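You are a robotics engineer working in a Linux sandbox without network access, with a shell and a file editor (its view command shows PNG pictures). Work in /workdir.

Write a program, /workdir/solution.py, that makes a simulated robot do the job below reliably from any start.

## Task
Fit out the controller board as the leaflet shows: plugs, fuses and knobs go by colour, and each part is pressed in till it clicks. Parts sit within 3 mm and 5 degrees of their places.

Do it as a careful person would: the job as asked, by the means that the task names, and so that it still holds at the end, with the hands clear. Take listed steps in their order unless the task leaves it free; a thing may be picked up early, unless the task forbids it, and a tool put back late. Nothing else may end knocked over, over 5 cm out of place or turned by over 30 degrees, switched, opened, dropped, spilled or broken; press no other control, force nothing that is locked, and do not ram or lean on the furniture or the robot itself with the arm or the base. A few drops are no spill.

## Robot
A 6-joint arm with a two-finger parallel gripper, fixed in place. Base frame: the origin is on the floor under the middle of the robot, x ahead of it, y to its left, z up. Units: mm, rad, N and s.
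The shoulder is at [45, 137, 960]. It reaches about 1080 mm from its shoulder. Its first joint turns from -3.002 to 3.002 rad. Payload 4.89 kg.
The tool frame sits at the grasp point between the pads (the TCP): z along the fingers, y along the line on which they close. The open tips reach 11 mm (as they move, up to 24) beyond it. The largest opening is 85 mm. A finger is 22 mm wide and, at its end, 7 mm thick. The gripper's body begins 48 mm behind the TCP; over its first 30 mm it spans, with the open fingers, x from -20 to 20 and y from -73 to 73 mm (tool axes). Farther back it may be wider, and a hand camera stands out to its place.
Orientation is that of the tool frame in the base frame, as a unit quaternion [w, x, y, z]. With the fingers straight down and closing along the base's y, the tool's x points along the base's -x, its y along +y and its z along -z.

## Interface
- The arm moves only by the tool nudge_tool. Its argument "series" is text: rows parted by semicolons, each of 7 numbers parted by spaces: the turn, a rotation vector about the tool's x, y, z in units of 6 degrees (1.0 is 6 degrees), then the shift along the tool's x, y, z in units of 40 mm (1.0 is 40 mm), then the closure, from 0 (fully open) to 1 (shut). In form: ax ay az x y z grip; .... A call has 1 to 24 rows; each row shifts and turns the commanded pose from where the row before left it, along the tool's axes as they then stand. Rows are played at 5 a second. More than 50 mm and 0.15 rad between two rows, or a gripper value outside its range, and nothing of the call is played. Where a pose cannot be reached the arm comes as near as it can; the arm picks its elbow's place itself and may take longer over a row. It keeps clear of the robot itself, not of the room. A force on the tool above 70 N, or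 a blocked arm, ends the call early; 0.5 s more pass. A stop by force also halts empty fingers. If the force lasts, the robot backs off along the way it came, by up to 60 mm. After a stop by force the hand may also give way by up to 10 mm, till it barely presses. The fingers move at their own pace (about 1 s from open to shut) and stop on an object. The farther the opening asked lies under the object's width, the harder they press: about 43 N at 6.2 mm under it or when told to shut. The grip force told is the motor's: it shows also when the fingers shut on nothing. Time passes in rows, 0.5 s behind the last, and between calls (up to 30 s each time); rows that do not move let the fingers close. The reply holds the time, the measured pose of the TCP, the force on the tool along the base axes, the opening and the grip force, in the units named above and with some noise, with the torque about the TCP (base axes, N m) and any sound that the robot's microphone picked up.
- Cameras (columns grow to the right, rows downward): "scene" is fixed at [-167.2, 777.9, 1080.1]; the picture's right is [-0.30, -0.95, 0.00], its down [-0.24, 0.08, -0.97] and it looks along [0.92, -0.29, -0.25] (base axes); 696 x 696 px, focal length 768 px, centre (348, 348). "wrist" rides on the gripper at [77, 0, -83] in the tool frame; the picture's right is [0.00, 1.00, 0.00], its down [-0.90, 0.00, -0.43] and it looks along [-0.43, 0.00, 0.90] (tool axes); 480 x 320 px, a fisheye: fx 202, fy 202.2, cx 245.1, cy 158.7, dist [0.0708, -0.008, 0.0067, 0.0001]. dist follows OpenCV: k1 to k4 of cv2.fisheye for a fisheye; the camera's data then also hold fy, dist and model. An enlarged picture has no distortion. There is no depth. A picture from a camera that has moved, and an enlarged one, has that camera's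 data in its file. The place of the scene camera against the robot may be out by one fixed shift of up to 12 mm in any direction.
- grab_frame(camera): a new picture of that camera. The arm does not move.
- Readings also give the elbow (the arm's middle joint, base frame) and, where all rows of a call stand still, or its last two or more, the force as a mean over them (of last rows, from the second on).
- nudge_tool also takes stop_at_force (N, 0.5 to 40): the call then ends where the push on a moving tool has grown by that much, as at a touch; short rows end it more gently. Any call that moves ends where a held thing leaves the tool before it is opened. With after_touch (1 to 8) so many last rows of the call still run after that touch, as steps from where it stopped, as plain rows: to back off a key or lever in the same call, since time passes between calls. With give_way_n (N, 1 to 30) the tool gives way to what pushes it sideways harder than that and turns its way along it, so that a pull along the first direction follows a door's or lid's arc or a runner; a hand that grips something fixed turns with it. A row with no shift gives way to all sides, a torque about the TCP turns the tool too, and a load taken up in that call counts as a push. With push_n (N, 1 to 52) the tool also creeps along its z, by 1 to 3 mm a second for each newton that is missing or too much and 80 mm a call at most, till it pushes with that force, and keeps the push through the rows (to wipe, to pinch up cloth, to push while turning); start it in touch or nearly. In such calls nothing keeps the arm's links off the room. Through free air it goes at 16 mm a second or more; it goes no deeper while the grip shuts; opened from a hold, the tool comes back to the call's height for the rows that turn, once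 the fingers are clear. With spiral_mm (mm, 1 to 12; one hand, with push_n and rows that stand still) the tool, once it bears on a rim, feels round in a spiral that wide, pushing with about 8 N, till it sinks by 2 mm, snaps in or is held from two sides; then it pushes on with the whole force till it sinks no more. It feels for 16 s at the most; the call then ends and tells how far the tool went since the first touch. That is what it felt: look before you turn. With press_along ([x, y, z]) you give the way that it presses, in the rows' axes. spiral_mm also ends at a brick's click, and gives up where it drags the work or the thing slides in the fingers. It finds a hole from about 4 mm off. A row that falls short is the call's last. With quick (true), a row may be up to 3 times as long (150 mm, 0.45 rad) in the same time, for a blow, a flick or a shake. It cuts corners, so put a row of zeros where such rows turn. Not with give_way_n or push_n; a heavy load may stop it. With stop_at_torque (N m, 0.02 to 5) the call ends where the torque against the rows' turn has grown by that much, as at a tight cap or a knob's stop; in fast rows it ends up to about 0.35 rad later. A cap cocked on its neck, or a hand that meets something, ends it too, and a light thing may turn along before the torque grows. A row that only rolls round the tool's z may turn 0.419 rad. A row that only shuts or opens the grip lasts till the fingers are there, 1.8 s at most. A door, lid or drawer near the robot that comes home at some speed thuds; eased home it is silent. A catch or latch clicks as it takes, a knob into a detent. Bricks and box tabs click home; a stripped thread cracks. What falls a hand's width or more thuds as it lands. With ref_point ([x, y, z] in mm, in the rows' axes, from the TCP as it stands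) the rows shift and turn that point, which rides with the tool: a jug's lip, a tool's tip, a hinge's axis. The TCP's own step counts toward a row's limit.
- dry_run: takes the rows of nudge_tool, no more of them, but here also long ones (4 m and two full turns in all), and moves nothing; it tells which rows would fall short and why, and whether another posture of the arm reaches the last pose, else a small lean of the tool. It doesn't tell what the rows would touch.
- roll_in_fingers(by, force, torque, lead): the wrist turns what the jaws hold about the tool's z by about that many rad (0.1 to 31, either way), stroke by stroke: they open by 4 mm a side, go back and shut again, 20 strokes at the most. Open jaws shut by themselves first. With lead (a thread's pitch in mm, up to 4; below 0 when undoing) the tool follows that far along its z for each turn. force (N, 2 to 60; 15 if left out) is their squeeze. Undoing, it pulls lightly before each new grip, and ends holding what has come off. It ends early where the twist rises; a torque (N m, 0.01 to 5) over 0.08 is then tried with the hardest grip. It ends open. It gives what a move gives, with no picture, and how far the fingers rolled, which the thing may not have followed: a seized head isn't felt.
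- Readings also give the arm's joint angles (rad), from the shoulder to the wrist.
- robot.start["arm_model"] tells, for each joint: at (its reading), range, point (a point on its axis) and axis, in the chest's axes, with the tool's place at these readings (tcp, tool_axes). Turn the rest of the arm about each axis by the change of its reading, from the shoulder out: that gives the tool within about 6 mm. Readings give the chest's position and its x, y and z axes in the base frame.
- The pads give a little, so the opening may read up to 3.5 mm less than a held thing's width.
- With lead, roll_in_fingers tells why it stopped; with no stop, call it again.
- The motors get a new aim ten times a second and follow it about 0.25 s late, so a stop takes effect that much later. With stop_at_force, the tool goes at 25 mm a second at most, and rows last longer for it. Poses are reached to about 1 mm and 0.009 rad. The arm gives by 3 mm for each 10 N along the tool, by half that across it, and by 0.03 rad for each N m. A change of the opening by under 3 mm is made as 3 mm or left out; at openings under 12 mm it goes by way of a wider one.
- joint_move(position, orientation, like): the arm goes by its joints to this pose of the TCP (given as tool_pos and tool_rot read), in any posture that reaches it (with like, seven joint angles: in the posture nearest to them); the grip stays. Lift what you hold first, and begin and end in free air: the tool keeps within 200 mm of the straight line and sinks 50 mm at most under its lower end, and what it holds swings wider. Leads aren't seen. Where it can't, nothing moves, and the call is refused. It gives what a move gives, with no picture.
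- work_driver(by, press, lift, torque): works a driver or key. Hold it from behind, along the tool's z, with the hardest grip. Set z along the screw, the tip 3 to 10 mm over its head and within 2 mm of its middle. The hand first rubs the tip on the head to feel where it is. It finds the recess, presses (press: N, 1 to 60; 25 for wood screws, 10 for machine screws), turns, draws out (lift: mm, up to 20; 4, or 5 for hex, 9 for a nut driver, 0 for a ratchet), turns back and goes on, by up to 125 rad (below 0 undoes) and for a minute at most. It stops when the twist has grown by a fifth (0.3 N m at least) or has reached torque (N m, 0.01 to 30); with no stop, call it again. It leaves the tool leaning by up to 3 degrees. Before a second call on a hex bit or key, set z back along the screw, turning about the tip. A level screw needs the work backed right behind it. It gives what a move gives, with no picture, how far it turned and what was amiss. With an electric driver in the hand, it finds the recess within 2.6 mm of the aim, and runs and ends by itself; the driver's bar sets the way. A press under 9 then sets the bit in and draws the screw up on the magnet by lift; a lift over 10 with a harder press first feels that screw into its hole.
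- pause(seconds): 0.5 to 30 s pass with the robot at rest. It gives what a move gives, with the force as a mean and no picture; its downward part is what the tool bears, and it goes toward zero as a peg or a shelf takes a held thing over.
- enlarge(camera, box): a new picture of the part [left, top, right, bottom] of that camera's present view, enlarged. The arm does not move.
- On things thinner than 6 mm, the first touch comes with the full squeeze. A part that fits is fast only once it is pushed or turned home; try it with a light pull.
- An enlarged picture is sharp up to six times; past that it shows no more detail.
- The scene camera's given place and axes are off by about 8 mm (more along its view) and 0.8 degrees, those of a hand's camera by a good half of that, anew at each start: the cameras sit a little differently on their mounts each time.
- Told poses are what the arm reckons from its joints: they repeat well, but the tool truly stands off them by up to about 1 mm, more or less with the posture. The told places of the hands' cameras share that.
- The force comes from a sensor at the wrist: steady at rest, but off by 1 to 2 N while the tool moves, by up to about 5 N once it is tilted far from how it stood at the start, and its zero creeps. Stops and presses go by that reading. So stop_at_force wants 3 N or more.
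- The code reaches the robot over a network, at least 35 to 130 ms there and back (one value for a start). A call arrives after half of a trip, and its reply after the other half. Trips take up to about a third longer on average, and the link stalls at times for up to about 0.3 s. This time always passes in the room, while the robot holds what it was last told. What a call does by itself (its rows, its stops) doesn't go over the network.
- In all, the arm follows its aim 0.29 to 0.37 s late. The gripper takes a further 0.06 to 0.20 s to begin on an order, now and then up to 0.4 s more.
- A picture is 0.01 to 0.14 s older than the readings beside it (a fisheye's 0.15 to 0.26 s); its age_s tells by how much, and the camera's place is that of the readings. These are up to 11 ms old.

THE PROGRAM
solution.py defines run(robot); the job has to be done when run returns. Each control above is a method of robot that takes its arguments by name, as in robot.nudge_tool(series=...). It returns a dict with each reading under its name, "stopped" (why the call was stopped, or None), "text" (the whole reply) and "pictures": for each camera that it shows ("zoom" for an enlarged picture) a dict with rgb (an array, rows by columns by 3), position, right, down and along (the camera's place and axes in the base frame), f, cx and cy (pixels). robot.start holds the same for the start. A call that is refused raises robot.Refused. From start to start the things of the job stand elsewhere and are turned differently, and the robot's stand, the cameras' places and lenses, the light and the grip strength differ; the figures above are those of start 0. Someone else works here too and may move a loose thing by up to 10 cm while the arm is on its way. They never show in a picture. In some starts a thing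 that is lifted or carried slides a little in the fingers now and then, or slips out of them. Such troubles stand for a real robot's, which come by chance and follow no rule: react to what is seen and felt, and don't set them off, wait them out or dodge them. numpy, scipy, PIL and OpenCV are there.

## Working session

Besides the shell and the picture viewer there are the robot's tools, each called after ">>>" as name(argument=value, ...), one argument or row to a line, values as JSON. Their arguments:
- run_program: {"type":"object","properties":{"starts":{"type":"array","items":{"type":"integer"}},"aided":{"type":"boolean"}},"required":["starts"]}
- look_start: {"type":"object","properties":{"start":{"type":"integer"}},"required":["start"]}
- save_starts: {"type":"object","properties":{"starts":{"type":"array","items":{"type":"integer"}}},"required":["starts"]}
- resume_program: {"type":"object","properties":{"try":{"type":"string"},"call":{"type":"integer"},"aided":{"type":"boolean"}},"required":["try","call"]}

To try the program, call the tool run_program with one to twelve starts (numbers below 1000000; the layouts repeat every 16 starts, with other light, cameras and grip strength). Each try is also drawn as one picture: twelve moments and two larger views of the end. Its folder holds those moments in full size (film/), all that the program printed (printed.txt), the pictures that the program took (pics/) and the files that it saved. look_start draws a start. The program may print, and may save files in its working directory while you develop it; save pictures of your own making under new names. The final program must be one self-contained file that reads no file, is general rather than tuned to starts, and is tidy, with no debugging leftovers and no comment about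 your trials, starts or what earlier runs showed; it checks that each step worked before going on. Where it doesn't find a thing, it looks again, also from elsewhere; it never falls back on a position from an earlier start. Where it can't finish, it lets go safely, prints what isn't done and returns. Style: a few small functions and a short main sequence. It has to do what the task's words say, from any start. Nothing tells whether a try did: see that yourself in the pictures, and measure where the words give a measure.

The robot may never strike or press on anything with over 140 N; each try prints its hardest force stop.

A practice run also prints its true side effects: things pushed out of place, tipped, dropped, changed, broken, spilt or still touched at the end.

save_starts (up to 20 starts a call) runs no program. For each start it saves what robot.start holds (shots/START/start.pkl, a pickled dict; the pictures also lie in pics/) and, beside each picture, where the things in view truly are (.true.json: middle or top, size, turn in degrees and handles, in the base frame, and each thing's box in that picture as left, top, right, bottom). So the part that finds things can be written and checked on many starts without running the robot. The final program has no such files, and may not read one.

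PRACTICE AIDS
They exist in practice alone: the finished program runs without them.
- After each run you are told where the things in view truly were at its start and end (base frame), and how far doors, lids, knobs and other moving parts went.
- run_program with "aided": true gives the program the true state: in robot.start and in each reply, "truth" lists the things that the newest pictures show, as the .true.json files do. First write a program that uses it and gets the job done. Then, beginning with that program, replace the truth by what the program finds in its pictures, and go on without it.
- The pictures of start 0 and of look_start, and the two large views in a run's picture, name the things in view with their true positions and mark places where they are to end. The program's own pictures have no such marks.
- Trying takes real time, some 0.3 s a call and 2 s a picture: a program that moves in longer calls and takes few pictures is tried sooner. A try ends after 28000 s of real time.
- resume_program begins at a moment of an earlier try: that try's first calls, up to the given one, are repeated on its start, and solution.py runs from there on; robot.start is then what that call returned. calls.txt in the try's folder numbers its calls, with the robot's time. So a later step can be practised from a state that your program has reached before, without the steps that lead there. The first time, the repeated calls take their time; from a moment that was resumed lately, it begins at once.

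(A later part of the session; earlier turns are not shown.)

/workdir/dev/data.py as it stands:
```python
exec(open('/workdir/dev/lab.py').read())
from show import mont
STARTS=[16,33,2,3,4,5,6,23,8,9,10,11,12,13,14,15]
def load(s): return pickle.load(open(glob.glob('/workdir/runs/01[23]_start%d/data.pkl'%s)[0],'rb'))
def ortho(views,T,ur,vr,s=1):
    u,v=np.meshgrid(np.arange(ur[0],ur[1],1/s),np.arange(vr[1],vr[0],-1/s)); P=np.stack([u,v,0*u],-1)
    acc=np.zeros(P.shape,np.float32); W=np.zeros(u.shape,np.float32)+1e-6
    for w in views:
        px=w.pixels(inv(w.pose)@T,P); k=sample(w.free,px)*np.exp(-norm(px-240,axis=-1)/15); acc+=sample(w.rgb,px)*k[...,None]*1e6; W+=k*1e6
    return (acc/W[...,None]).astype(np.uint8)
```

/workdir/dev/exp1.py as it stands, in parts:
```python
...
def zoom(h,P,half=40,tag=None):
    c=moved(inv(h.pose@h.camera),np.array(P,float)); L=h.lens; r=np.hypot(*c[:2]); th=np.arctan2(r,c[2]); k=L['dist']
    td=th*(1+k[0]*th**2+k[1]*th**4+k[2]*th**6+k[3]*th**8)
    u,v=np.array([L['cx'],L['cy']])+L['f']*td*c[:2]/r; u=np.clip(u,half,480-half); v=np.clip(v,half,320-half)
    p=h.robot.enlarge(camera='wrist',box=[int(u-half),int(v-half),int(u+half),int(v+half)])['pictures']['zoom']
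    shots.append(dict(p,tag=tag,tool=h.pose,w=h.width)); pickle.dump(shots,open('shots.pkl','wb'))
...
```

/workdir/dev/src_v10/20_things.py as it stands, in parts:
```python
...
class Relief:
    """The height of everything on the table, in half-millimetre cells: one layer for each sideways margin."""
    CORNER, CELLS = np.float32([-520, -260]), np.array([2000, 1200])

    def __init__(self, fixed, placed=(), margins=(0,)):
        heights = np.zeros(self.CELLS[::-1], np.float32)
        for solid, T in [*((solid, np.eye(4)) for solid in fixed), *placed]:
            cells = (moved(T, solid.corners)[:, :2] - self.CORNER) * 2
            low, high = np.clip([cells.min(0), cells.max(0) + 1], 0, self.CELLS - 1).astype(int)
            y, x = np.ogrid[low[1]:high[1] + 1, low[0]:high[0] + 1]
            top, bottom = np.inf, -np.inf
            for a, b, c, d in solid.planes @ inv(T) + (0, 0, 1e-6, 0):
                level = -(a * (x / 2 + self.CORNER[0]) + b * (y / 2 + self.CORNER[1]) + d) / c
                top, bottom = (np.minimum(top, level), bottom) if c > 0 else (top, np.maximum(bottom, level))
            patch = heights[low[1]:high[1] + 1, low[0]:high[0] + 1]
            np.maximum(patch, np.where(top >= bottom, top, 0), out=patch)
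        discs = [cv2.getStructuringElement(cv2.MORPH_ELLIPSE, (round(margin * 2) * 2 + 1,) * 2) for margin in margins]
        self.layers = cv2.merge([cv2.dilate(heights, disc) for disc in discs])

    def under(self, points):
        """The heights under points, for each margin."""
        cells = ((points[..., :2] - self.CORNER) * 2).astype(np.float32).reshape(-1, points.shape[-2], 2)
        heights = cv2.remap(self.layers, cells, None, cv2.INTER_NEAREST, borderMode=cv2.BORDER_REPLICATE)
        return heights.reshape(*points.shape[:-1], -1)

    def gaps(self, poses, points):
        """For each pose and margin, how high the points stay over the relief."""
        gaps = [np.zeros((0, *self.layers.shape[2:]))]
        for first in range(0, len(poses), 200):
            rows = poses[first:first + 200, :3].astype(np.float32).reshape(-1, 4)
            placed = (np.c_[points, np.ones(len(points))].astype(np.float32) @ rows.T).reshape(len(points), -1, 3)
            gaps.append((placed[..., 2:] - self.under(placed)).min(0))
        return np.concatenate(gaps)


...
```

```bash
cd /workdir; cat dev/src/25_view.py dev/src/27_find.py
```

```text
# ---------------------------------------------------------------- pictures

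# Ranges of hue, saturation and value.
COLOURS = {"green": [((75, 165), (0.2, 1), (0.15, 1))],
           "orange": [((10, 42), (0.72, 1), (0.3, 1)), ((28, 43), (0.3, 1), (0.93, 1)),
                      ((29, 43), (0.42, 1), (0.82, 1))],
           "copper": [((5, 38), (0.68, 1), (0.15, 1))],
           "yellow": [((43, 66), (0.3, 1), (0.3, 1))],
           "red": [((-25, 11), (0.35, 1), (0.15, 1))],
           "blue": [((212, 245), (0.28, 1), (0.15, 1)), ((200, 245), (0.66, 1), (0.15, 1))],
           "purple": [((250, 305), (0.2, 1), (0.15, 1))],
           "white": [((-30, 330), (0, 0.22), (0.55, 1)), ((30, 60), (0, 0.36), (0.55, 1))],
           "grey": [((-30, 330), (0, 0.19), (0.45, 1))],
           "black": [((-30, 330), (0, 0.25), (0, 0.5)), ((-30, 330), (0, 1), (0, 0.15))]}
AKIN = [{"red", "orange", "copper", "yellow"}, {"blue", "purple"}]  # colours that light and shade can confuse


def camera_pose(picture):
    return pose(np.c_[picture["right"], picture["down"], picture["along"]], picture["position"])


class View:
    """A picture without distortion, and where its camera stood."""

    def __init__(self, picture, frame=np.eye(4), error=np.eye(4)):
        self.pose = frame @ camera_pose(picture) @ error
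        self.f, self.centre, self.rgb = picture["f"], np.array([picture["cx"], picture["cy"]]) - 0.5, picture["rgb"]
        self.free = np.ones(self.rgb.shape[:2], np.uint8)  # the pixels that count

    @property
    @functools.lru_cache(10)
    def soft(self):
        return cv2.GaussianBlur(np.sqrt(self.rgb / np.float32(255)), (0, 0), 1)

    def has(self, boxes):
        """Per pixel: whether it lies in one of these ranges of colour."""
        hsv = cv2.cvtColor(self.soft ** 2, cv2.COLOR_RGB2HSV)
        hsv[..., 0] = (hsv[..., 0] + 30) % 360 - 30
        return np.any([cv2.inRange(hsv, *np.array(box, float).T + [[-1e-4], [1e-4]]) for box in boxes], 0)

    @functools.lru_cache(40)
    def shows(self, colour):
        """Per pixel: 1 where it has the colour, -1 where it has another, 0 where it is too dark to tell."""
        lit = self.soft.max(2) ** 2 > max(min(box[2][0] for box in COLOURS[colour]), 0.15)
        verdict = np.where(self.has(COLOURS[colour]), 1, -1.0 * lit).astype(np.float32)
        return cv2.GaussianBlur(verdict * self.free, (0, 0), 1.5)

    @functools.lru_cache(12)
    def grain(self, blur):
        """Per pixel: the products xx, xy and yy of the picture's slopes, evened out and blurred."""
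        x, y = (cv2.Sobel(self.soft, -1, *order) / 4 for order in ((1, 0), (0, 1)))
        products = np.stack([np.einsum("ijk,ijk->ij", a, b) for a, b in ((x, x), (x, y), (y, y))], -1)
        products *= (self.free / (products[..., 0] + products[..., 2] + 0.05 ** 2))[..., None]
        return cv2.GaussianBlur(products, (0, 0), blur) * np.float32(np.hypot(1, blur / 1.5))

    def sees(self, point):
        """Whether a point and its surroundings are in sight."""
        at = self.pixels(inv(self.pose), point[None])
        inside = (at > 25).all() and (at < np.array(self.free.shape[::-1]) - 25).all()
        return inside and sample(self.free, at + list(product(range(-24, 25, 8), repeat=2))).mean() > 0.4

    def pixels(self, T, points):
        """Where points of a thing show; T is its pose in the camera's frame."""
        points = moved(T, points)
        return self.centre + self.f * points[..., :2] / np.maximum(points[..., 2:], 1)

    def on_level(self, pixels, height):
        """The points at a height that pixels show."""
        rays = np.c_[(pixels - self.centre) / self.f, np.ones(len(pixels))] @ self.pose[:3, :3].T
        return self.pose[:3, 3] + rays * (height - self.pose[2, 3]) / rays[:, 2:]

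    def cover(self, solids, T, spared=()):
        """Leaves out what these solids hide, but for pixels in the spared ranges of colour."""
        free = np.ones_like(self.free)
        for solid in solids:
            corners = self.pixels(inv(self.pose) @ T, solid.corners)
            hull = cv2.convexHull(np.clip(corners, -9000, 9000).astype(np.int32))
            cv2.fillConvexPoly(free, hull, 0)
            cv2.polylines(free, [hull], True, 0, 9)
        if len(spared) and not free.all():
            free |= cv2.dilate(cv2.erode(self.has(spared).astype(np.uint8), np.ones((5, 5))), np.ones((7, 7)))
        self.free &= free


def sample(image, pixels):
    flat = pixels.astype(np.float32).reshape(-1, pixels.shape[-2], 2)
    return cv2.remap(image, flat, None, cv2.INTER_LINEAR).reshape(pixels.shape[:-1] + image.shape[2:])


def match_edges(view, shape, T, reach, slide=0):
    """For the shape's visible edges: points, normals in the picture, the nearby picture edges and their strength.
    With slide, the outline as a whole is first shifted to where it fits best."""
    points, directions = shape.outline(inv(T)[:3, 3])
    if not len(points):
        return points, np.zeros((0, 2)), np.zeros((0, 2)), np.zeros(0)
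    at = view.pixels(T, points)
    along = view.pixels(T, points + 0.1 * directions) - at
    along /= norm(along, axis=1, keepdims=True) + 1e-9
    normals, offsets = along[:, ::-1] * (1, -1), np.arange(-reach - slide - 1, reach + slide + 2)
    lines = at[:, None] + normals[:, None] * offsets[:, None]
    profiles = sum(sample(view.soft, lines + along[:, None] * aside) for aside in (-2, 0, 2)) / 3
    usable = sample(view.free, lines)
    slopes = norm(profiles[:, 2:] - profiles[:, :-2], axis=2) * (usable[:, 2:] * usable[:, :-2] > 0.9)
    offsets, rows = offsets[1:-1], np.arange(len(points))
    shifts = np.array([s for s in product(range(-slide, slide + 1, 2), repeat=2) if np.hypot(*s) <= slide])
    across = np.round(shifts @ normals.T).astype(int)
    expected = across[np.minimum(slopes, 0.1)[rows, across + reach + slide].sum(1).argmax()]
    peaks = np.pad((slopes[:, 1:-1] >= slopes[:, 2:]) & (slopes[:, 1:-1] > slopes[:, :-2]), ((0, 0), (1, 1)))
    apart = (offsets - expected[:, None]) / reach
    best = (np.minimum(slopes, 0.12) * peaks * (abs(apart) < 1) * np.exp(-1.4 * apart ** 2)).argmax(1)
    before, top, after = (slopes[rows, best + i] for i in (-1, 0, 1))
    found = offsets[best] + np.clip(0.5 * (before - after) / np.minimum(before - 2 * top + after, -1e-6), -1, 1)
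    strength = peaks[rows, best] * (top > 0.02) * np.minimum(top / 0.08, 1)
    seen = usable[:, reach + slide + 1] > 0.9
    return points[seen], normals[seen], (at + normals * found[:, None])[seen], strength[seen]


def fit_edges(shape, views, place, doubt, reaches=(10, 7, 5, 4, 3, 3), slide=0):
    """The numbers x at which the shape, put at place(x, view) before each camera, lies on the pictures' edges,
    and the share of its outline that is then borne out. doubt tells how far each number may be from zero."""
    x, doubt = np.zeros(len(doubt)), np.array(doubt)
    for round_, reach in enumerate(reaches):
        matches = [match_edges(view, shape, place(x, view), reach, slide * (round_ < 2)) for view in views]

        def misses(x):
            return np.concatenate([((view.pixels(place(x, view), points) - found) * normals).sum(1)
                                   for view, (points, normals, found, _) in zip(views, matches)])

        strength, miss = np.concatenate([match[3] for match in matches]), misses(x)
        slopes = np.stack([misses(x + nudge) - miss for nudge in np.diag(doubt) * 1e-3], 1) * 1e3
        change = np.zeros(len(x))
        for softness in (reach + slide * (round_ < 2), reach / 2, reach / 4, reach / 4):
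            weighted = slopes.T * (0.1 * strength / (1 + ((miss + slopes @ change) / softness) ** 2))
            change = -np.linalg.solve(weighted @ slopes + np.eye(len(x)), weighted @ miss + x / doubt)
        x = x + change * doubt
    return x, (strength * (abs(misses(x)) < 1.5)).sum() / max(len(strength), 20)
# ---------------------------------------------------------------- finding parts

RESTS = np.array([turn(Z, yaw) @ lie for lie, span in ((turn(X, 90), 360), (turn(Y, 90), 360), (np.eye(4), 180))
                  for yaw in range(0, span, 15)])
FLIPS = np.array([np.eye(4), turn(X, 180), *turn(Z, (45, 90, 135)), *turn(Y, (90, 270)), *turn(X, (90, 270))])
TUMBLES = pose(Rotation.random(700, random_state=0).as_matrix())
RANDOM = np.random.default_rng(0)


def in_the_open(points):
    """Whether points stand out of the holders and sockets."""
    return points[..., 2] > FITTINGS.under(points)[..., 0] - 1.5


def likeness(part, views, poses, blur):
    """How well the part, at each of the poses, explains the pictures' colours and edges. blur is in mm."""
    shape, total = part.rough, 0
    edges, points = shape.edges.astype(np.float32), moved(poses, shape.points)
    ground = np.where(poses[:, 2:3, 2] > 0.97, FLOOR.under(points)[..., 0], FITTINGS.under(points)[..., 0])
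    buried = (ground - points[..., 2] - 1.5).clip(0, 3).sum(1)
    exposed = shape.exposed * in_the_open(points)
    skins = [(colour, skin.astype(np.float32), in_the_open(moved(poses, skin[:, :3]))) for colour, skin in shape.skins]
    for view in views:
        T = (inv(view.pose) @ poses).astype(np.float32)
        eyes = -(T[:, None, :3, 3] @ T[:, :3, :3])[:, 0]
        distance = norm(eyes, axis=1).mean()
        for colour, skin, bare in skins:
            facing = np.maximum(eyes @ skin[:, 3:].T - (skin[:, :3] * skin[:, 3:]).sum(1), 0) / distance
            total += (facing * bare * sample(view.shows(colour), view.pixels(T, skin[:, :3]))).sum(1)
        first, second = (eyes @ edges[:, i:i + 3].T > (edges[:, :3] * edges[:, i:i + 3]).sum(1) for i in (6, 9))
        at = view.pixels(T, edges[:, :3])
        x, y = np.moveaxis(view.pixels(T, edges[:, :3] + edges[:, 3:6]) - at, -1, 0)
        xx, xy, yy = np.moveaxis(sample(view.grain(max(1, round(blur * view.f / distance))), at), -1, 0)
        across = ((xx - yy) * (y * y - x * x) - 4 * xy * x * y) / (x * x + y * y + 1e-6)
        weight = np.where(edges[:, 12] > 0, first != second, first | second) * exposed * sample(view.free, at)
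        total += 5 * shape.gap * (weight * (np.clip(across, 0, 1) - 0.25)).sum(1)
    return total / max(len(views), 1) - 2 * shape.gap * buried - 30 * (poses[:, 2, 2] < -0.8)


def climb(part, views, poses, spread, blurs):
    """Improves each pose by trying others round it, ever nearer. Gives the poses, the best first."""
    middle = shift(*part.shape.middle)
    for round_, blur in enumerate(blurs):
        tries = RANDOM.normal(size=(len(poses), 48, 6)) * spread * 0.8 ** round_
        tries[:, 0] = 0
        near = (poses @ middle)[:, None] @ step(tries.reshape(-1, 6)).reshape(-1, 48, 4, 4) @ inv(middle)
        scores = likeness(part, views, near.reshape(-1, 4, 4), blur).reshape(-1, 48)
        best = np.take_along_axis(tries, np.argsort(-scores)[:, :5, None], 1)
        poses = poses @ middle @ step(np.average(best, 1, (4, 2, 2, 1, 1))) @ inv(middle)
    return poses[np.argsort(-likeness(part, views, poses, blurs[-1]))]


def sharpen(part, views, T, doubt=(3, 3, 3, 0.2, 0.2, 0.2)):
    """A nearby pose that lies exactly on the pictures' edges, and the share of the outline that does."""
    middle = shift(*part.shape.middle)
    shape = part.shape.with_edges(in_the_open(moved(T, part.shape.points)))
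    x, share = fit_edges(shape, views, lambda x, view: inv(view.pose) @ T @ middle @ step(x) @ inv(middle),
                         doubt, (12, 9, 7, 5, 4, 3, 3))
    return T @ middle @ step(x) @ inv(middle), share


def polish(part, views, poses):
    """The best pose near these, their look-alikes and the last one known: its likeness, the pose and its share of
    the outline."""
    middle, spread = shift(*part.shape.middle), np.array([2, 2, 2, 0.17, 0.17, 0.17])
    poses = climb(part, views, poses, spread, (1.5, 1.5, 1.5, 1, 1, 1))
    poses = np.r_[poses[1:4], poses[0] @ middle @ FLIPS @ inv(middle)]
    poses = climb(part, views, poses, spread * 0.8, (1.5, 1.5, 1, 1, 1, 0.6, 0.6))
    cosines = np.einsum("aij,bij->jab", poses[:, :3, :3], poses[:, :3, :3])
    alike = (cosines[2] > 0.95) & ((abs(cosines[0]) > 0.95) | (part.kind is knob))
    poses = [*poses[~np.tril(alike, -1).any(1)][:4], part.pose]
    poses, shares = zip(*(sharpen(part, views, T) for T in poses if T is not None))
    scores = likeness(part, views, np.array(poses), 0.3)
    return max(zip(scores, poses, shares), key=lambda fit: fit[0] * fit[2])


def locate(part, views, spot, least):
    """The best pose of a part near a spot, however it lies, if at least so many views show it; as polish gives it."""
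    views = [view for view in views if view.sees(spot)]
    if len(views) < least:
        return -np.inf, None, 0
    rests = RESTS @ shift(*-part.shape.middle)
    rests = pose(at=np.outer(-moved(rests, part.rough.points)[..., 2].min(1), Z)) @ rests
    floors = (PCB, PCB + 9) if on_board(spot) else (1, MAT + 1)
    offsets = pose(at=list(product((-6, 0, 6), (-6, 0, 6), floors)))
    poses = shift(*spot[:2], 0) @ offsets @ rests[:, None]
    scores = likeness(part, views, poses.reshape(-1, 4, 4), 2).reshape(poses.shape[:2])
    best = np.argsort(-scores.max(1))[:14]
    standing = [*(shift(*holder.middle[:2], MAT + 1) for holder in HOLDERS), raised(part.seat, 1), raised(part.seat, 8)]
    poses = [*poses[best, scores.argmax(1)[best]], *(T for T in standing if norm(T[:2, 3] - spot[:2]) < 14)]
    if part.pose is not None:
        poses.append(part.pose)
    if part.mishaps:
        poses.extend(tumbled(part, views, spot))
    score, T, share = polish(part, views, np.array(poses))
    return score if on_table(moved(T, part.shape.middle)) else -np.inf, T, share


def tumbled(part, views, spot):
    """The likeliest poses of a part that may have come to rest aslant, with its coloured bulk at a spot."""
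    bulk = np.mean([solid.middle for solid in part.shape.solids if solid.colour == part.colour], 0)
    poses = (pose(at=spot + np.outer((-8, 0, 8), Z))[:, None] @ TUMBLES @ shift(*-bulk)).reshape(-1, 4, 4)
    poses = poses[np.argsort(-likeness(part, views, poses, 2.5))[:30]]
    return climb(part, views, poses, np.array([3, 3, 3, 0.15, 0.15, 0.15]), (2, 2, 2))[:8]


def tint(colour, views, grid):
    """The share of the views in which points show a colour."""
    pixels = [view.pixels(inv(view.pose), grid) for view in views]
    level = sum(sample(view.shows(colour), at).clip(0) for view, at in zip(views, pixels))
    return level / np.maximum(sum(sample(view.free, at) for view, at in zip(views, pixels)), 1)


def spots(colour, views, bare):
    """Places that stand out in a colour, the clearest first. What the bare board shows does not count."""
    grid = np.stack(np.meshgrid(np.arange(-450, 390, 2.0), np.arange(-200, 260, 2.0), 0), -1)[:, :, 0]
    peaks = np.zeros(grid.shape[:2])
    for off, on in ((14, PCB + 6), (26, PCB + 16), (26, PCB + 28)):
        layer = np.dstack([grid[..., :2], np.where(on_board(grid), on, off)])
        level = (tint(colour, views, layer) - on_board(grid) * tint(colour, bare, layer)).clip(0)
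        level = cv2.GaussianBlur(level, (0, 0), 3) - cv2.GaussianBlur(level, (0, 0), 10)
        grid[level > peaks], peaks = layer[level > peaks], np.maximum(peaks, level)
    tops = (peaks == cv2.dilate(peaks, np.ones((11, 11)))) & (peaks > 0.07) & on_table(grid)
    return grid[tops][np.argsort(-peaks[tops])]


def find(parts, views, bare):
    """Gives the parts that have no pose those that the pictures bear out best, clear of the other parts."""
    wanted = [part for part in parts if part.pose is None]
    found, taken = [], [part.middle for part in parts if part.pose is not None]
    for colour in dict.fromkeys(part.colour for part in wanted):
        kinds = {part.name: part for part in wanted if part.colour == colour}
        places = [spot for spot in spots(colour, views, bare) if all(norm((spot - other)[:2]) > 10 for other in taken)]
        for spot, part in product(places[:40], kinds.values()):
            score, T, share = locate(part, views, spot, 1)
            if score > 0 and on_board(spot):
                score -= max(0, likeness(part, [view for view in bare if view.sees(spot)], T[None], 0.3)[0])
            if score > 0:
                misses = sum(norm(moved(T, part.shape.middle) - miss) < 12 for miss in part.misses)
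                trust = 0.35 ** misses * min(1, 0.6 * sum(view.sees(spot) for view in views))
                found.append((score * share * trust, T, part.name))
    for score, T, name in sorted(found, key=lambda entry: -entry[0]):
        part = next((part for part in wanted if part.name == name and part.pose is None), None)
        if part and all(norm(moved(T, part.shape.middle) - other) > 14 for other in taken):
            part.pose = T
            taken.append(part.middle)
            note("found", name, part.middle.round(), round(score))  # dev
```

```bash
cd /workdir; cat dev/src/45_survey.py dev/src/50_plan.py
```

```text
# ---------------------------------------------------------------- learning where things are

def green_patches(view):
    """Outlines of the green patches in a picture, the largest first."""
    red, green, blue = cv2.split(view.soft ** 2)
    mask = ((green > 1.25 * red) & (green > 1.1 * blue) & (green > 0.1)).astype(np.uint8)
    mask = cv2.morphologyEx(mask, cv2.MORPH_CLOSE, np.ones((9, 9)))
    outlines = cv2.findContours(mask, cv2.RETR_EXTERNAL, cv2.CHAIN_APPROX_NONE)[0]
    return [outline[:, 0] for outline in sorted(outlines, key=cv2.contourArea, reverse=True)[:3]]


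def find_board(hand, aside, height=772):
    """Sets the work frame roughly, from a look down on the green board: first where the scene camera shows green,
    then round the front of the robot. height is a first guess, which the board's size in the picture corrects.
    Tells whether it has seen the board."""
    hand.frame = np.eye(4)
    scene = View(hand.robot.grab_frame(camera="scene")["pictures"]["scene"])
    greens = [scene.on_level(patch, height).mean(0) for patch in green_patches(scene)]
    for spot in greens + [turn(Z, angle)[:3, 0] * 750 + height * Z for angle in (35, 15, 55, -5)]:
        facing = turn(Z, np.degrees(np.arctan2(spot[1], spot[0])))
        above = shift(*spot) @ facing @ shift(-80, aside, 250) @ DOWN
        if not hand.posture(above)[0] or hand.go(above, rest=3):
            continue
        view = hand.enlarge(spot, 100)
        for patch in green_patches(view):
            middle, sides, angle = cv2.minAreaRect(view.on_level(patch, height)[:, :2].astype(np.float32))
            scale = np.sqrt(214 * 144 / max(np.prod(sides), 1))
            if abs(scale - 1) < 0.25 and abs(max(sides) * scale - 214) < 12:
                eye = view.pose[:3, 3]
                origin = eye + (np.r_[middle, height] - eye) * scale - PCB * Z
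                frame = shift(*origin) @ turn(Z, angle + 90 * (sides[0] < sides[1]))
                hand.frame = frame @ turn(Z, 180 * (frame[:3, 1] @ facing[:3, 0] < 0))
                return True
    return False


def calibrate(cell):
    """Finds the board's exact pose and the hand camera's true place on the tool from views all round.
    Tells whether the pictures bear them out; if they do not, nothing is changed."""
    sights = ((-60, -90, 50), (60, -90, 0), (60, -20, 50), (-60, 0, 20),
              (0, 70, 30), (60, 130, 30), (-60, 180, 50), (60, 200, 10))
    views = [cell.look((x, 0, PCB), toward(bearing, slant), 220, 70) for x, bearing, slant in sights]
    cell.cover_fitted(views)

    def board(x):
        return shift(*x[6:9]) @ turn(Z, x[9])

    doubt = (6, 6, 6, 0.01, 0.01, 0.01, 10, 10, 10, 3)  # the camera's shift and turn, then the board's
    frame, error = cell.hand.frame, cell.hand.camera_error
    for slide in (44, 30, 0):
        x, share = fit_edges(BOARD, views, lambda x, view: inv(view.pose @ step(x[:6])) @ board(x),
                             doubt, (8, 8, 6, 4, 3, 3), slide)
        frame, error = frame @ board(x), error @ step(x[:6])
        for view in views:
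            view.pose = inv(board(x)) @ view.pose @ step(x[:6])
        note("calibrate", x[:3], x[3:6] * 1000, share, frame[:3, 3])  # dev
    if share > 0.6:
        cell.hand.frame, cell.hand.camera_error = frame, error
    return share > 0.6


def find_leaflet(views):
    """The pose of the leaflet behind the board."""
    views, fits = [view for view in views if view.pose[1, 3] > 0], []
    for along in range(95, 140, 5):
        def leaflet(x):
            return shift(along + x[0], 119 + x[1], 0) @ turn(Z, x[2]) @ turn(X, -30)

        x, share = fit_edges(LEAFLET, views, lambda x, view: inv(view.pose) @ leaflet(x), (4, 3, 1), (8, 6, 4, 3))
        fits.append((share, leaflet(x)))
    note("leaflet", [(round(float(fit[0]), 2), round(fit[1][0, 3])) for fit in fits])  # dev
    return max(fits, key=lambda fit: fit[0])[1]


def survey(cell, sought):
    """Looks for a part, and for others that are not where they were: by turns round where it was lost and all over
    the table, each time from other places."""
    rows = [[(x, y, 10) for x in np.arange(first, last, 116) + 29 * (cell.surveys % 3)] for y, first, last in
            ((-115, -390, 380), (0, -322, 380), (105, -390, 380), (195, -360, -100))]
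    points = [point for i, points in enumerate(rows) for point in points[::(-1) ** i]]
    if sought.lost is not None and sought.searches % 2 == 0:
        points = [point for point in points if norm((point - sought.lost)[:2]) < 185]
    side = toward(130 * cell.surveys, 12 * (cell.surveys > 0))
    cell.surveys, sought.searches, sought.lost = cell.surveys + 1, sought.searches + 1, None
    views = [cell.look(point, side, 260, 85) for point in points]
    keep("survey", views, sought)  # dev
    if cell.bare is None:
        cell.bare, cell.leaflet = views, find_leaflet(views)
    for view in views:
        view.cover(LEAFLET.solids, cell.leaflet)
    cell.cover_fitted(views, sought)
    for part in cell.parts:
        if part.pose is not None and not part.done and gone(part, views):
            part.pose = None
    find(cell.parts, views, cell.bare)
    cell.map()


def gone(part, views):
    """Whether the pictures show that a part is no longer at its pose."""
    views = [view for view in views if view.sees(part.middle)]
    note("still", part.name, len(views), len(views) and sharpen(part, views, part.pose)[1], likeness(part, views, part.pose[None], 1)[0])  # dev
    if len(views) < 2:
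        return False
    return likeness(part, views, part.pose[None], 1)[0] < 50 or sharpen(part, views, part.pose)[1] < 0.3


def inspect(cell, part):
    """Looks at a part from close by for its exact pose; tells whether it is there."""
    spot = part.middle
    foot = np.degrees(np.arctan2(-part.pose[1, 2], -part.pose[0, 2])) if part.pose[2, 2] < 0.9 else 180
    foot += 35 * (part.mishaps + len(part.misses))
    views = [cell.look(spot, toward(foot + bearing, slant)) for bearing, slant in ((120, 30), (240, 30), (0, 45))]
    keep("inspect0", views, part) if part.mishaps else 0  # dev
    cell.cover_fitted(views, part)
    score, T, share = locate(part, views, spot, 2)
    note("inspect", part.name, spot.round(), round(max(score, -999)), round(share, 2), T is not None and unstep(inv(part.pose) @ T))  # dev
    keep("inspect", views, part, T)  # dev
    if share < 0.35 or score * share < 140:
        part.pose, part.lost = None, spot
        part.misses.append(spot)
        return False
    part.pose, part.searches = max(T @ part.looks, key=lambda T: (T * part.pose)[:3, :3].sum()), 0
    return True
# ---------------------------------------------------------------- choosing a grip

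WIDER, LOOSER = 7, 5  # how much more than its width the fingers open to take a part, and to leave it
ACROSS, DEEP = np.arange(-24, 25), np.arange(-20, 20)  # the fingertips' places on a part's face


class Move:
    """A part taken with a grip (the tool's pose in its frame) at one pose and left at another."""

    def __init__(self, cost, part, width, grip, start, goal):
        self.cost, self.part, self.width, self.start, self.goal = cost, part, width, start, goal
        self.grip = self.planned = grip

    @property
    def held(self):
        """The part's points in the tool frame."""
        return moved(inv(self.grip), self.part.rough.points)

    @property
    def fits(self):
        """Whether it ends in the part's socket."""
        return norm(self.goal[:3, 3] - self.part.seat[:3, 3]) < 5

    def reconsider(self, T):
        """From now on takes the part to lie turned by T, which leaves it looking the same."""
        self.start, self.grip, self.planned = self.start @ T, inv(T) @ self.grip, inv(T) @ self.planned


def face(shape, axis):
    """The width across an axis, and points on what the pads can meet there, with their weights."""
    lowest, rows = (shape.middles - shape.halves)[:, axis].min(), []
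    for solid in shape.solids:
        if (solid.middle - solid.half)[axis] < lowest + 0.4:
            half = solid.half * (np.arange(3) != axis)
            if solid.round:
                half[:2] = np.minimum(half[:2], 2.5)
            points = solid.middle + list(product(*(spaced(-h, h, 1) for h in half)))
            points[:, axis] = shape.middle[axis]
            rows.append(np.c_[points, np.full(len(points), max(1, 4 / max(1, round(2 * np.sort(half)[1]))))])
    return round(shape.size[axis]), np.concatenate(rows)[:, :3], np.concatenate(rows)[:, 3]


def pad_places(part, frame, width, points, weights):
    """Grips in a given orientation, and the cost of their holding little of the part."""
    across, _, deep = moved(inv(frame), points).T
    between = np.clip((11 - abs(across - ACROSS[:, None])) / 1.2, 0, 1)
    areas = weights * between @ np.clip((DEEP - deep[:, None]) / 1.2, 0, 1)
    across, deep = np.meshgrid(ACROSS, DEEP, indexing="ij")
    bite = cv2.distanceTransform((areas > 1).astype(np.uint8), cv2.DIST_L2, 5) + np.where(areas > 1, 0, -9)
    fine = (areas > 8) & (bite > 1.5) & (deep - moved(inv(frame), part.rough.points)[:, 2].min() < 36)
    fine &= (areas < 70) | ((across % 2 == 0) & (deep % 2 == 0))
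    grips = frame @ pose(at=np.c_[across[fine], 0 * across[fine], deep[fine] - tip(width)])
    return grips, 2 * np.exp(-areas[fine] / 10) + 5 / areas[fine] + 10 * np.exp(-bite[fine])


def upward(T):
    """The steepest way up that runs along the pads."""
    up = Z - T[:3, 1] * T[2, 1]
    return up / norm(up)


def finger_cost(relief, poses, widths, rises=(0,)):
    """The cost of the fingers coming near things at these poses, and on the way up from them."""
    up = upward(poses[0]) @ poses[0, :3, :3]
    points = np.concatenate([fingers(width).points + rise * up for width in widths for rise in rises])
    heights = points @ poses[0, 2, :3]
    gaps = relief.gaps(poses, points[heights < heights.min() + 32])
    return np.where(gaps[:, 0] > 0.4, np.exp(-gaps.clip(0) / 0.8) @ (0.8, 0.5, 0.15, 0.02), np.inf)


def finger_costs(cell, poses, costs, grips, widths, rises):
    """A table of costs, by the part's pose and by grip. Only the four cheapest poses are gone into."""
    table = np.full((len(poses), len(grips)), np.inf)
    for i in np.argsort(costs)[:4]:
        if np.isfinite(costs[i]) and len(grips):
            table[i] = costs[i] + finger_cost(cell.relief, poses[i] @ grips, widths, rises)
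    return table


def posture_cost(cell, poses, width, spare=True):
    """The cost of leaning and rolling the tool; infinite where arm or hand have no room."""
    usable = (poses[..., 2, 2] < -0.35) & (abs(poses[..., 2, 1]) < 0.75)
    if usable.any():
        usable[usable] = cell.room(poses[usable], width + WIDER, spare)
    lean, roll = np.arccos(-poses[..., 2, 2].clip(-1, 1)), cell.hand.posture(poses)[1]
    return np.where(usable, 0.1 * lean ** 2 + 0.01 * roll ** 2, np.inf)


def moves(cell, part, start, goals, stride, seated):
    """The best move for each orientation of the fingers on the part, from a pose to one of the goals."""
    starts = start[None]
    if part.kind is knob:
        starts = start @ turn(Z, np.degrees(np.arctan2(-start[2, 0], start[2, 1])) + np.arange(0, 360, 30))
    swings = (turn(Y, np.arange(-180, 180, stride))[:, None] @ turn(Z, (0, 180))).reshape(-1, 4, 4)
    for axis in {knob: (0, 2), transformer: (0, 1)}.get(part.kind, (0, 1, 2)):
        width, points, weights = face(part.shape, axis)
        frames = shift(*points.mean(0)) @ (turn(Z, 90), np.eye(4), turn(X, 90))[axis] @ DOWN @ swings
        tools = frames[:, None] @ shift(0, 0, -tip(width) - 4)
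        takes, leaves = (posture_cost(cell, poses @ tools, width) for poses in (starts, goals))
        eyes = goals @ frames[:, None] @ (0.6, 0, -0.8, 0)
        leaves += 1.5 * np.maximum(0, 0.6 - eyes[..., 2]) * seated  # the camera sees a socket best from above
        for frame, take, leave in compress(zip(frames, takes, leaves), np.isfinite(takes.min(1) + leaves.min(1))):
            grips, costs = pad_places(part, frame, width, points, weights)
            take = finger_costs(cell, starts, take, grips, (width, width + WIDER), (0, 10))
            fine = np.isfinite(take.min(0))
            grips, costs, take = grips[fine], costs[fine], take[:, fine]
            leave = finger_costs(cell, goals, leave, grips, (width, width + LOOSER), (0,))
            costs = costs + take.min(0) + leave.min(0) + 0.3 * (axis == 2)
            if np.isfinite(costs).any():
                i = costs.argmin()
                yield Move(costs[i], part, width, grips[i], starts[take[:, i].argmin()], goals[leave[:, i].argmin()])


def plan(cell, part, start, goal, stride=5):
    """The best move of a part to a goal that the arm can make, or None. After mishaps, other moves get a chance."""
    options = moves(cell, part, start, raised(goal, 1) @ part.spins, stride, goal is part.seat)
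    for move in sorted(options, key=lambda move: move.cost + RANDOM.uniform(0, 0.25 * part.mishaps))[:20]:
        ends = np.array([move.start, move.goal]) @ move.grip
        if cell.room(ends, move.width + WIDER).all() and cell.route(*ends, move.width, move.held) is not None:
            return move
    return None


def free_spots(cell, near, radius):
    """Level places with room round them, rather away from the table's edge."""
    grid = np.stack(np.meshgrid(np.arange(-330, 301, 2.0), np.arange(-196, 91, 2.0), 0), -1)[:, :, 0]
    grid[..., 2] = cell.relief.under(grid)[..., 1]
    level = (cv2.morphologyEx(grid[..., 2], cv2.MORPH_GRADIENT, np.ones((3, 3))) < 0.5) & (grid[..., 2] < MAT + 1)
    room = 2 * cv2.distanceTransform(np.pad(level, 1).astype(np.uint8), cv2.DIST_L2, 3)[1:-1, 1:-1]
    grid, worth = grid.reshape(-1, 3), np.minimum(room, radius).ravel()
    worth -= (norm(grid - near, axis=1) + norm(grid - (0, -100, 0), axis=1)) / 60 + (-100 - grid[:, 1]).clip(0) / 6
    for _ in range(3):
        spot = grid[worth.argmax()]
        worth[norm(grid - spot, axis=1) < 100] = -np.inf
        yield spot


def rests(cell, part, near, *more):
    """Poses in which a part can be laid aside: the ways in which it lies firmly, and more."""
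    upright, flat, edgewise = np.eye(4), turn(X, 90), turn(X, 90) @ turn(Z, 90)
    lies = {fuse: [flat], card: [flat], knob: [upright, flat], transformer: [upright, flat, edgewise]}
    lies = [*lies.get(part.kind, [flat, upright, edgewise]), *more]
    places = free_spots(cell, near, norm(part.shape.size) / 2 + 10)
    for spot, lie, yaw in product(places, lies, (0, -60, 60, -120, 120, 180)):
        T = turn(Z, yaw) @ lie @ shift(*-part.shape.middle)
        yield shift(*spot - moved(T, part.rough.points)[:, 2].min() * Z) @ T


def next_move(cell, part):
    """The move to a part's seat; or, where that is awkward, to a place from which it is easier; or None."""
    fair = (1.9 if part.kind is fuse else 1.0) + 0.3 * part.shifts
    cell.map(part)
    best = plan(cell, part, part.pose, part.seat)
    cost = best.cost if best else 20
    for rest in takewhile(lambda _: cost > fair, rests(cell, part, part.middle)):
        first = plan(cell, part, part.pose, rest, 15)
        if first and first.cost < cost:
            second = plan(cell, part, rest, part.seat)
            both = max(first.cost, second.cost if second else 10) + 0.2
            if both < cost:
                best, cost = first, both
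    return best


def open_goals(cell, move, goals):
    """Those of the goals at which a held part can be left, the easiest first."""
    poses = goals @ move.grip
    costs = posture_cost(cell, poses, move.width, False)
    for i in np.flatnonzero(np.isfinite(costs)):
        costs[i] += finger_cost(cell.relief, raised(poses[i], 2)[None], (move.width, move.width + LOOSER))[0]
    return goals[np.argsort(costs)[:np.isfinite(costs).sum()]]


def pushers(cell, points, heading, way):
    """Poses of the shut fingers from which they can push a part's points along a way, with their cost."""
    tips = fingers(0).points
    for roll, aside in product((0, 90, 180, 270), (-10, -5, 0, 5, 10)):
        T = heading @ shift(0, aside, 0) @ turn(Z, roll) @ DOWN
        back, front = moved(inv(heading), points), moved(inv(heading) @ T, tips[tips[:, 2] > tip(0) - 15])
        back = back[abs(back[:, 1] - aside) < np.ptp(front[:, 1]) / 2]
        if len(back):
            T = shift(*heading[:3, 0] * (back[:, 0].min() - front[:, 0].max() - 2)) @ T
            T = raised(T, 0.7 - cell.relief.gaps(way @ T, tips)[:, 1].min())
            bite = heading[2, 3] + back[:, 2].max() - T[2, 3] + tip(0)
            if bite > 1.5 and cell.room(way[[0, -1]] @ T, 0).all():
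                yield 2 / bite + 0.02 * abs(aside), T


def shoves(cell, part):
    """Ways to push a part into more room, the best first: the tool's first pose and its travel."""
    points, found = moved(part.pose, part.rough.points), []
    ring = part.middle + np.concatenate([turn(Z, np.arange(0, 360, 10))[:, :3, 0] * r for r in (12, 18, 24, 30)])
    for angle, length in product(range(0, 360, 15), (12, 24, 36, 60)):
        heading = shift(*part.middle) @ turn(Z, angle)
        way = pose(at=np.outer(np.arange(0, length + 1, 2), heading[:3, 0]))
        gaps, (x, y, _) = cell.relief.gaps(way, points)[:, 0], part.middle + way[-1, :3, 3]
        if gaps.min() >= min(gaps[0], 0) - 1.5 and x < 350 and y > -175:
            crowding = (cell.relief.under(moved(way[-1], ring))[:, 0] - points[:, 2].min() - 1).clip(0, 3).mean()
            crowding += (y > 60) * ((y - 60) / 60 + max(x + 130, 0) / 100)  # the leaflet cramps the hand
            found += [(crowding + cost + RANDOM.uniform(0, 0.1 * part.mishaps), T, way[-1])
                      for cost, T in pushers(cell, points, heading, way)]
    return [entry[1:] for entry in sorted(found, key=lambda entry: entry[0])]
```

```bash
cd /workdir; cat dev/rp.py; cat dev/build.py; cat dev/t_first.py; grep -n "keep" runs/030_start273/log.txt | head -8; python3 -c "
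from PIL import Image; import glob
print({Image.open(f).size for f in glob.glob('runs/030_start273/pics/*zoom.png')})"
```

```text
exec(open('data.py').read())
class Fake:
    def __init__(s,n): s.start=pickle.load(open('/workdir/shots/%d/start.pkl'%(n%16),'rb'))
def state(run,n):
    d=glob.glob('/workdir/runs/'+run)[0]; k=pickle.load(open(d+'/k%03d.pkl'%n,'rb')); cell=Cell(Fake(int(d.split('start')[1])))
    cell.hand.frame=k['frame']; cell.leaflet=k['leaflet']
    for p,T,dn in zip(cell.parts,k['poses'],k['done']): p.pose,p.done=T,dn
    return cell,(cell.parts[k['part']] if k['part'] is not None else None),k
def overlap(m):
    ax=abs(m.grip[:3,1]).argmax(); w,P,W=face(m.part.shape,ax); Q=moved(inv(m.grip),P); ins=np.minimum(11-abs(Q[:,0]),tip(w)-Q[:,2])
    return 'xyz'[ax],[int(W[ins>t].sum()) for t in (0,1,2,3)]
if __name__=='__main__':
  for run,n in (('017_start16',21),('017_start3',20),('017_start4',23),('017_start5',32)):
    cell,p,k=state(run,n); m=next_move(cell,p); a=m.start@m.grip
    print(run,p.name,round(m.cost,2),m.fits,a[:3,3],a[:3,2],a[:3,1],overlap(m),'low',moved(a,fingers(m.width).points)[:,2].min(),p.pose[2,:3],p.middle)
import glob,re
out=[]
for f in sorted(glob.glob('/workdir/dev/src/*.py')):
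    out.append(''.join(l for l in open(f) if not l.rstrip().endswith('# dev')).strip('\n'))
s='\n\n\n'.join(out)+'\n'
compile(s,'solution.py','exec')
open('/workdir/solution.py','w').write(s)
print(len(s.splitlines()),'lines; longest',max(map(len,s.splitlines())))
exec(open('data.py').read())
runs=sorted(glob.glob('/workdir/runs/02[56]_*'))+sorted(glob.glob('/workdir/runs/024_start2*'))
FOUND=[]
def note(*a):
    if a[0]=='found': FOUND.append(a)
for run in runs[int(sys.argv[1])::2]:
    s=int(run.split('start')[1]); k=pickle.load(open(run+'/k001.pkl','rb')); V=[unpack(d) for d in k['views']]
    leaf=find_leaflet(V)
    for v in V: v.cover(LEAFLET.solids,leaf)
    P=kit(); FOUND.clear(); t=time.time(); find(P,V,V)
    T=[(x['name'],moved(inv(k['frame']),np.array(x.get('centre',x.get('middle')),float))) for x in truth(s) if 'middle' in x or 'centre' in x]
    bad=[]
    for p in P:
        if p.pose is None: bad.append(p.name+' none'); continue
        key=p.kind.__name__
        d=min(norm(c-p.middle) for n,c in T if key in n and (p.colour in n or key=='transformer'))
        if d>5: bad.append('%s off %.0f at %s'%(p.name,d,p.middle.round()))
    print(s,'%.0fs'%(time.time()-t),'min score',min(f[3] for f in FOUND),'T',[f[3] for f in FOUND if 'transf' in f[1]],bad,flush=True)
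37:  98.0       keep 1 survey
59: 140.3       keep 2 inspect
65: 152.6       keep 3 before
85: 191.7       keep 4 inspect
90: 199.5       keep 5 before
99: 213.5       keep 6 hand
101: 213.5       keep 7 board
112: 229.7       keep 8 height
{(480, 480)}
```

```bash
cd /workdir/dev; python3 - <<'E'
import re
p='src/20_things.py'; s=open(p).read()
s=s.replace('''    """The height of everything on the table, in half-millimetre cells: one layer for each sideways margin."""
    CORNER, CELLS = np.float32([-520, -260]), np.array([2000, 1200])
''','''    """The height of everything on the table, in half-millimetre cells: one layer for each sideways margin."""
    CORNER, CELLS, UNIT = np.float32([-520, -260]), np.array([2000, 1200]), np.float32(0.01)
''')
s=s.replace("heights = np.zeros(self.CELLS[::-1], np.float32)","heights = np.zeros(self.CELLS[::-1], np.uint16)")
s=s.replace('''            np.maximum(patch, np.where(top >= bottom, top, 0), out=patch)
        discs = [cv2.getStructuringElement(cv2.MORPH_ELLIPSE, (round(margin * 2) * 2 + 1,) * 2) for margin in margins]
        self.layers = cv2.merge([cv2.dilate(heights, disc) for disc in discs])
''','''            patch[:] = np.maximum(patch, np.where(top >= bottom, top / self.UNIT + 0.5, 0))
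        self.layers = np.empty((*heights.shape, len(margins)), np.uint16)
        for layer, margin in enumerate(margins):
            disc = cv2.getStructuringElement(cv2.MORPH_ELLIPSE, (round(margin * 2) * 2 + 1,) * 2)
            self.layers[..., layer] = cv2.dilate(heights, disc)
''')
s=s.replace("return heights.reshape(*points.shape[:-1], -1)","return heights.reshape(*points.shape[:-1], -1) * self.UNIT")
s=s.replace("gaps = [np.zeros((0, *self.layers.shape[2:]))]","gaps = [np.zeros((0, self.layers.shape[2]))]")
open(p,'w').write(s)
p='src/25_view.py'; s=open(p).read()
s=s.replace("lru_cache(10)","lru_cache(8)").replace("lru_cache(40)","lru_cache(16)").replace("lru_cache(12)","lru_cache(9)")
open(p,'w').write(s)
E
diff -r src src_v10; export OMP_NUM_THREADS=1 OPENBLAS_NUM_THREADS=1; python3 t_mem.py | awk '!/^(locate|map)/ || NR<12'
```

```text
diff -r src/20_things.py src_v10/20_things.py
107c107
<     CORNER, CELLS, UNIT = np.float32([-520, -260]), np.array([2000, 1200]), np.float32(0.01)
---
>     CORNER, CELLS = np.float32([-520, -260]), np.array([2000, 1200])
110c110
<         heights = np.zeros(self.CELLS[::-1], np.uint16)
---
>         heights = np.zeros(self.CELLS[::-1], np.float32)
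120,124c120,122
<             patch[:] = np.maximum(patch, np.where(top >= bottom, top / self.UNIT + 0.5, 0))
<         self.layers = np.empty((*heights.shape, len(margins)), np.uint16)
<         for layer, margin in enumerate(margins):
<             disc = cv2.getStructuringElement(cv2.MORPH_ELLIPSE, (round(margin * 2) * 2 + 1,) * 2)
<             self.layers[..., layer] = cv2.dilate(heights, disc)
---
>             np.maximum(patch, np.where(top >= bottom, top, 0), out=patch)
>         discs = [cv2.getStructuringElement(cv2.MORPH_ELLIPSE, (round(margin * 2) * 2 + 1,) * 2) for margin in margins]
>         self.layers = cv2.merge([cv2.dilate(heights, disc) for disc in discs])
130c128
<         return heights.reshape(*points.shape[:-1], -1) * self.UNIT
---
>         return heights.reshape(*points.shape[:-1], -1)
134c132
<         gaps = [np.zeros((0, self.layers.shape[2]))]
---
>         gaps = [np.zeros((0, *self.layers.shape[2:]))]
diff -r src/25_view.py src_v10/25_view.py
31c31
<     @functools.lru_cache(8)
---
>     @functools.lru_cache(10)
41c41
<     @functools.lru_cache(16)
---
>     @functools.lru_cache(40)
48c48
<     @functools.lru_cache(9)
---
>     @functools.lru_cache(12)
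imports      rss   77 anon   36 peak   77
loaded       rss  100 anon   56 peak  110
cell         rss  119 anon   74 peak  131
views        rss  144 anon   98 peak  144
leaflet      rss  172 anon  125 peak  172
find         rss  270 anon  222 peak  274
127.19494438171387
map          rss  270 anon  222 peak  288
0.10072064399719238
locate       rss  270 anon  222 peak  270
move         rss  266 anon  216 peak  283
green plug 890 0.7276 0.7 0.6
move         rss  284 anon  235 peak  284
green plug 956 0.5984 0.7 0.3
move         rss  284 anon  235 peak  284
orange plug 761 0.0672 0.8 1.2
move         rss  284 anon  235 peak  284
blue plug 847 0.0484 0.8 1.0
move         rss  284 anon  235 peak  284
grey plug 1317 0.4375 0.9 0.3
move         rss  284 anon  235 peak  284
copper transformer 692 0.0739 1.3 0.4
move         rss  284 anon  235 peak  284
white relay 1177 0.6975 0.9 0.4
move         rss  284 anon  235 peak  284
white relay 1191 0.0741 0.8 1.2
move         rss  284 anon  235 peak  284
white relay 1258 0.7601 0.9 0.4
move         rss  284 anon  235 peak  284
white relay 1203 0.0381 0.9 1.2
move         rss  284 anon  235 peak  284
white relay 1181 0.7682 0.9 0.4
```

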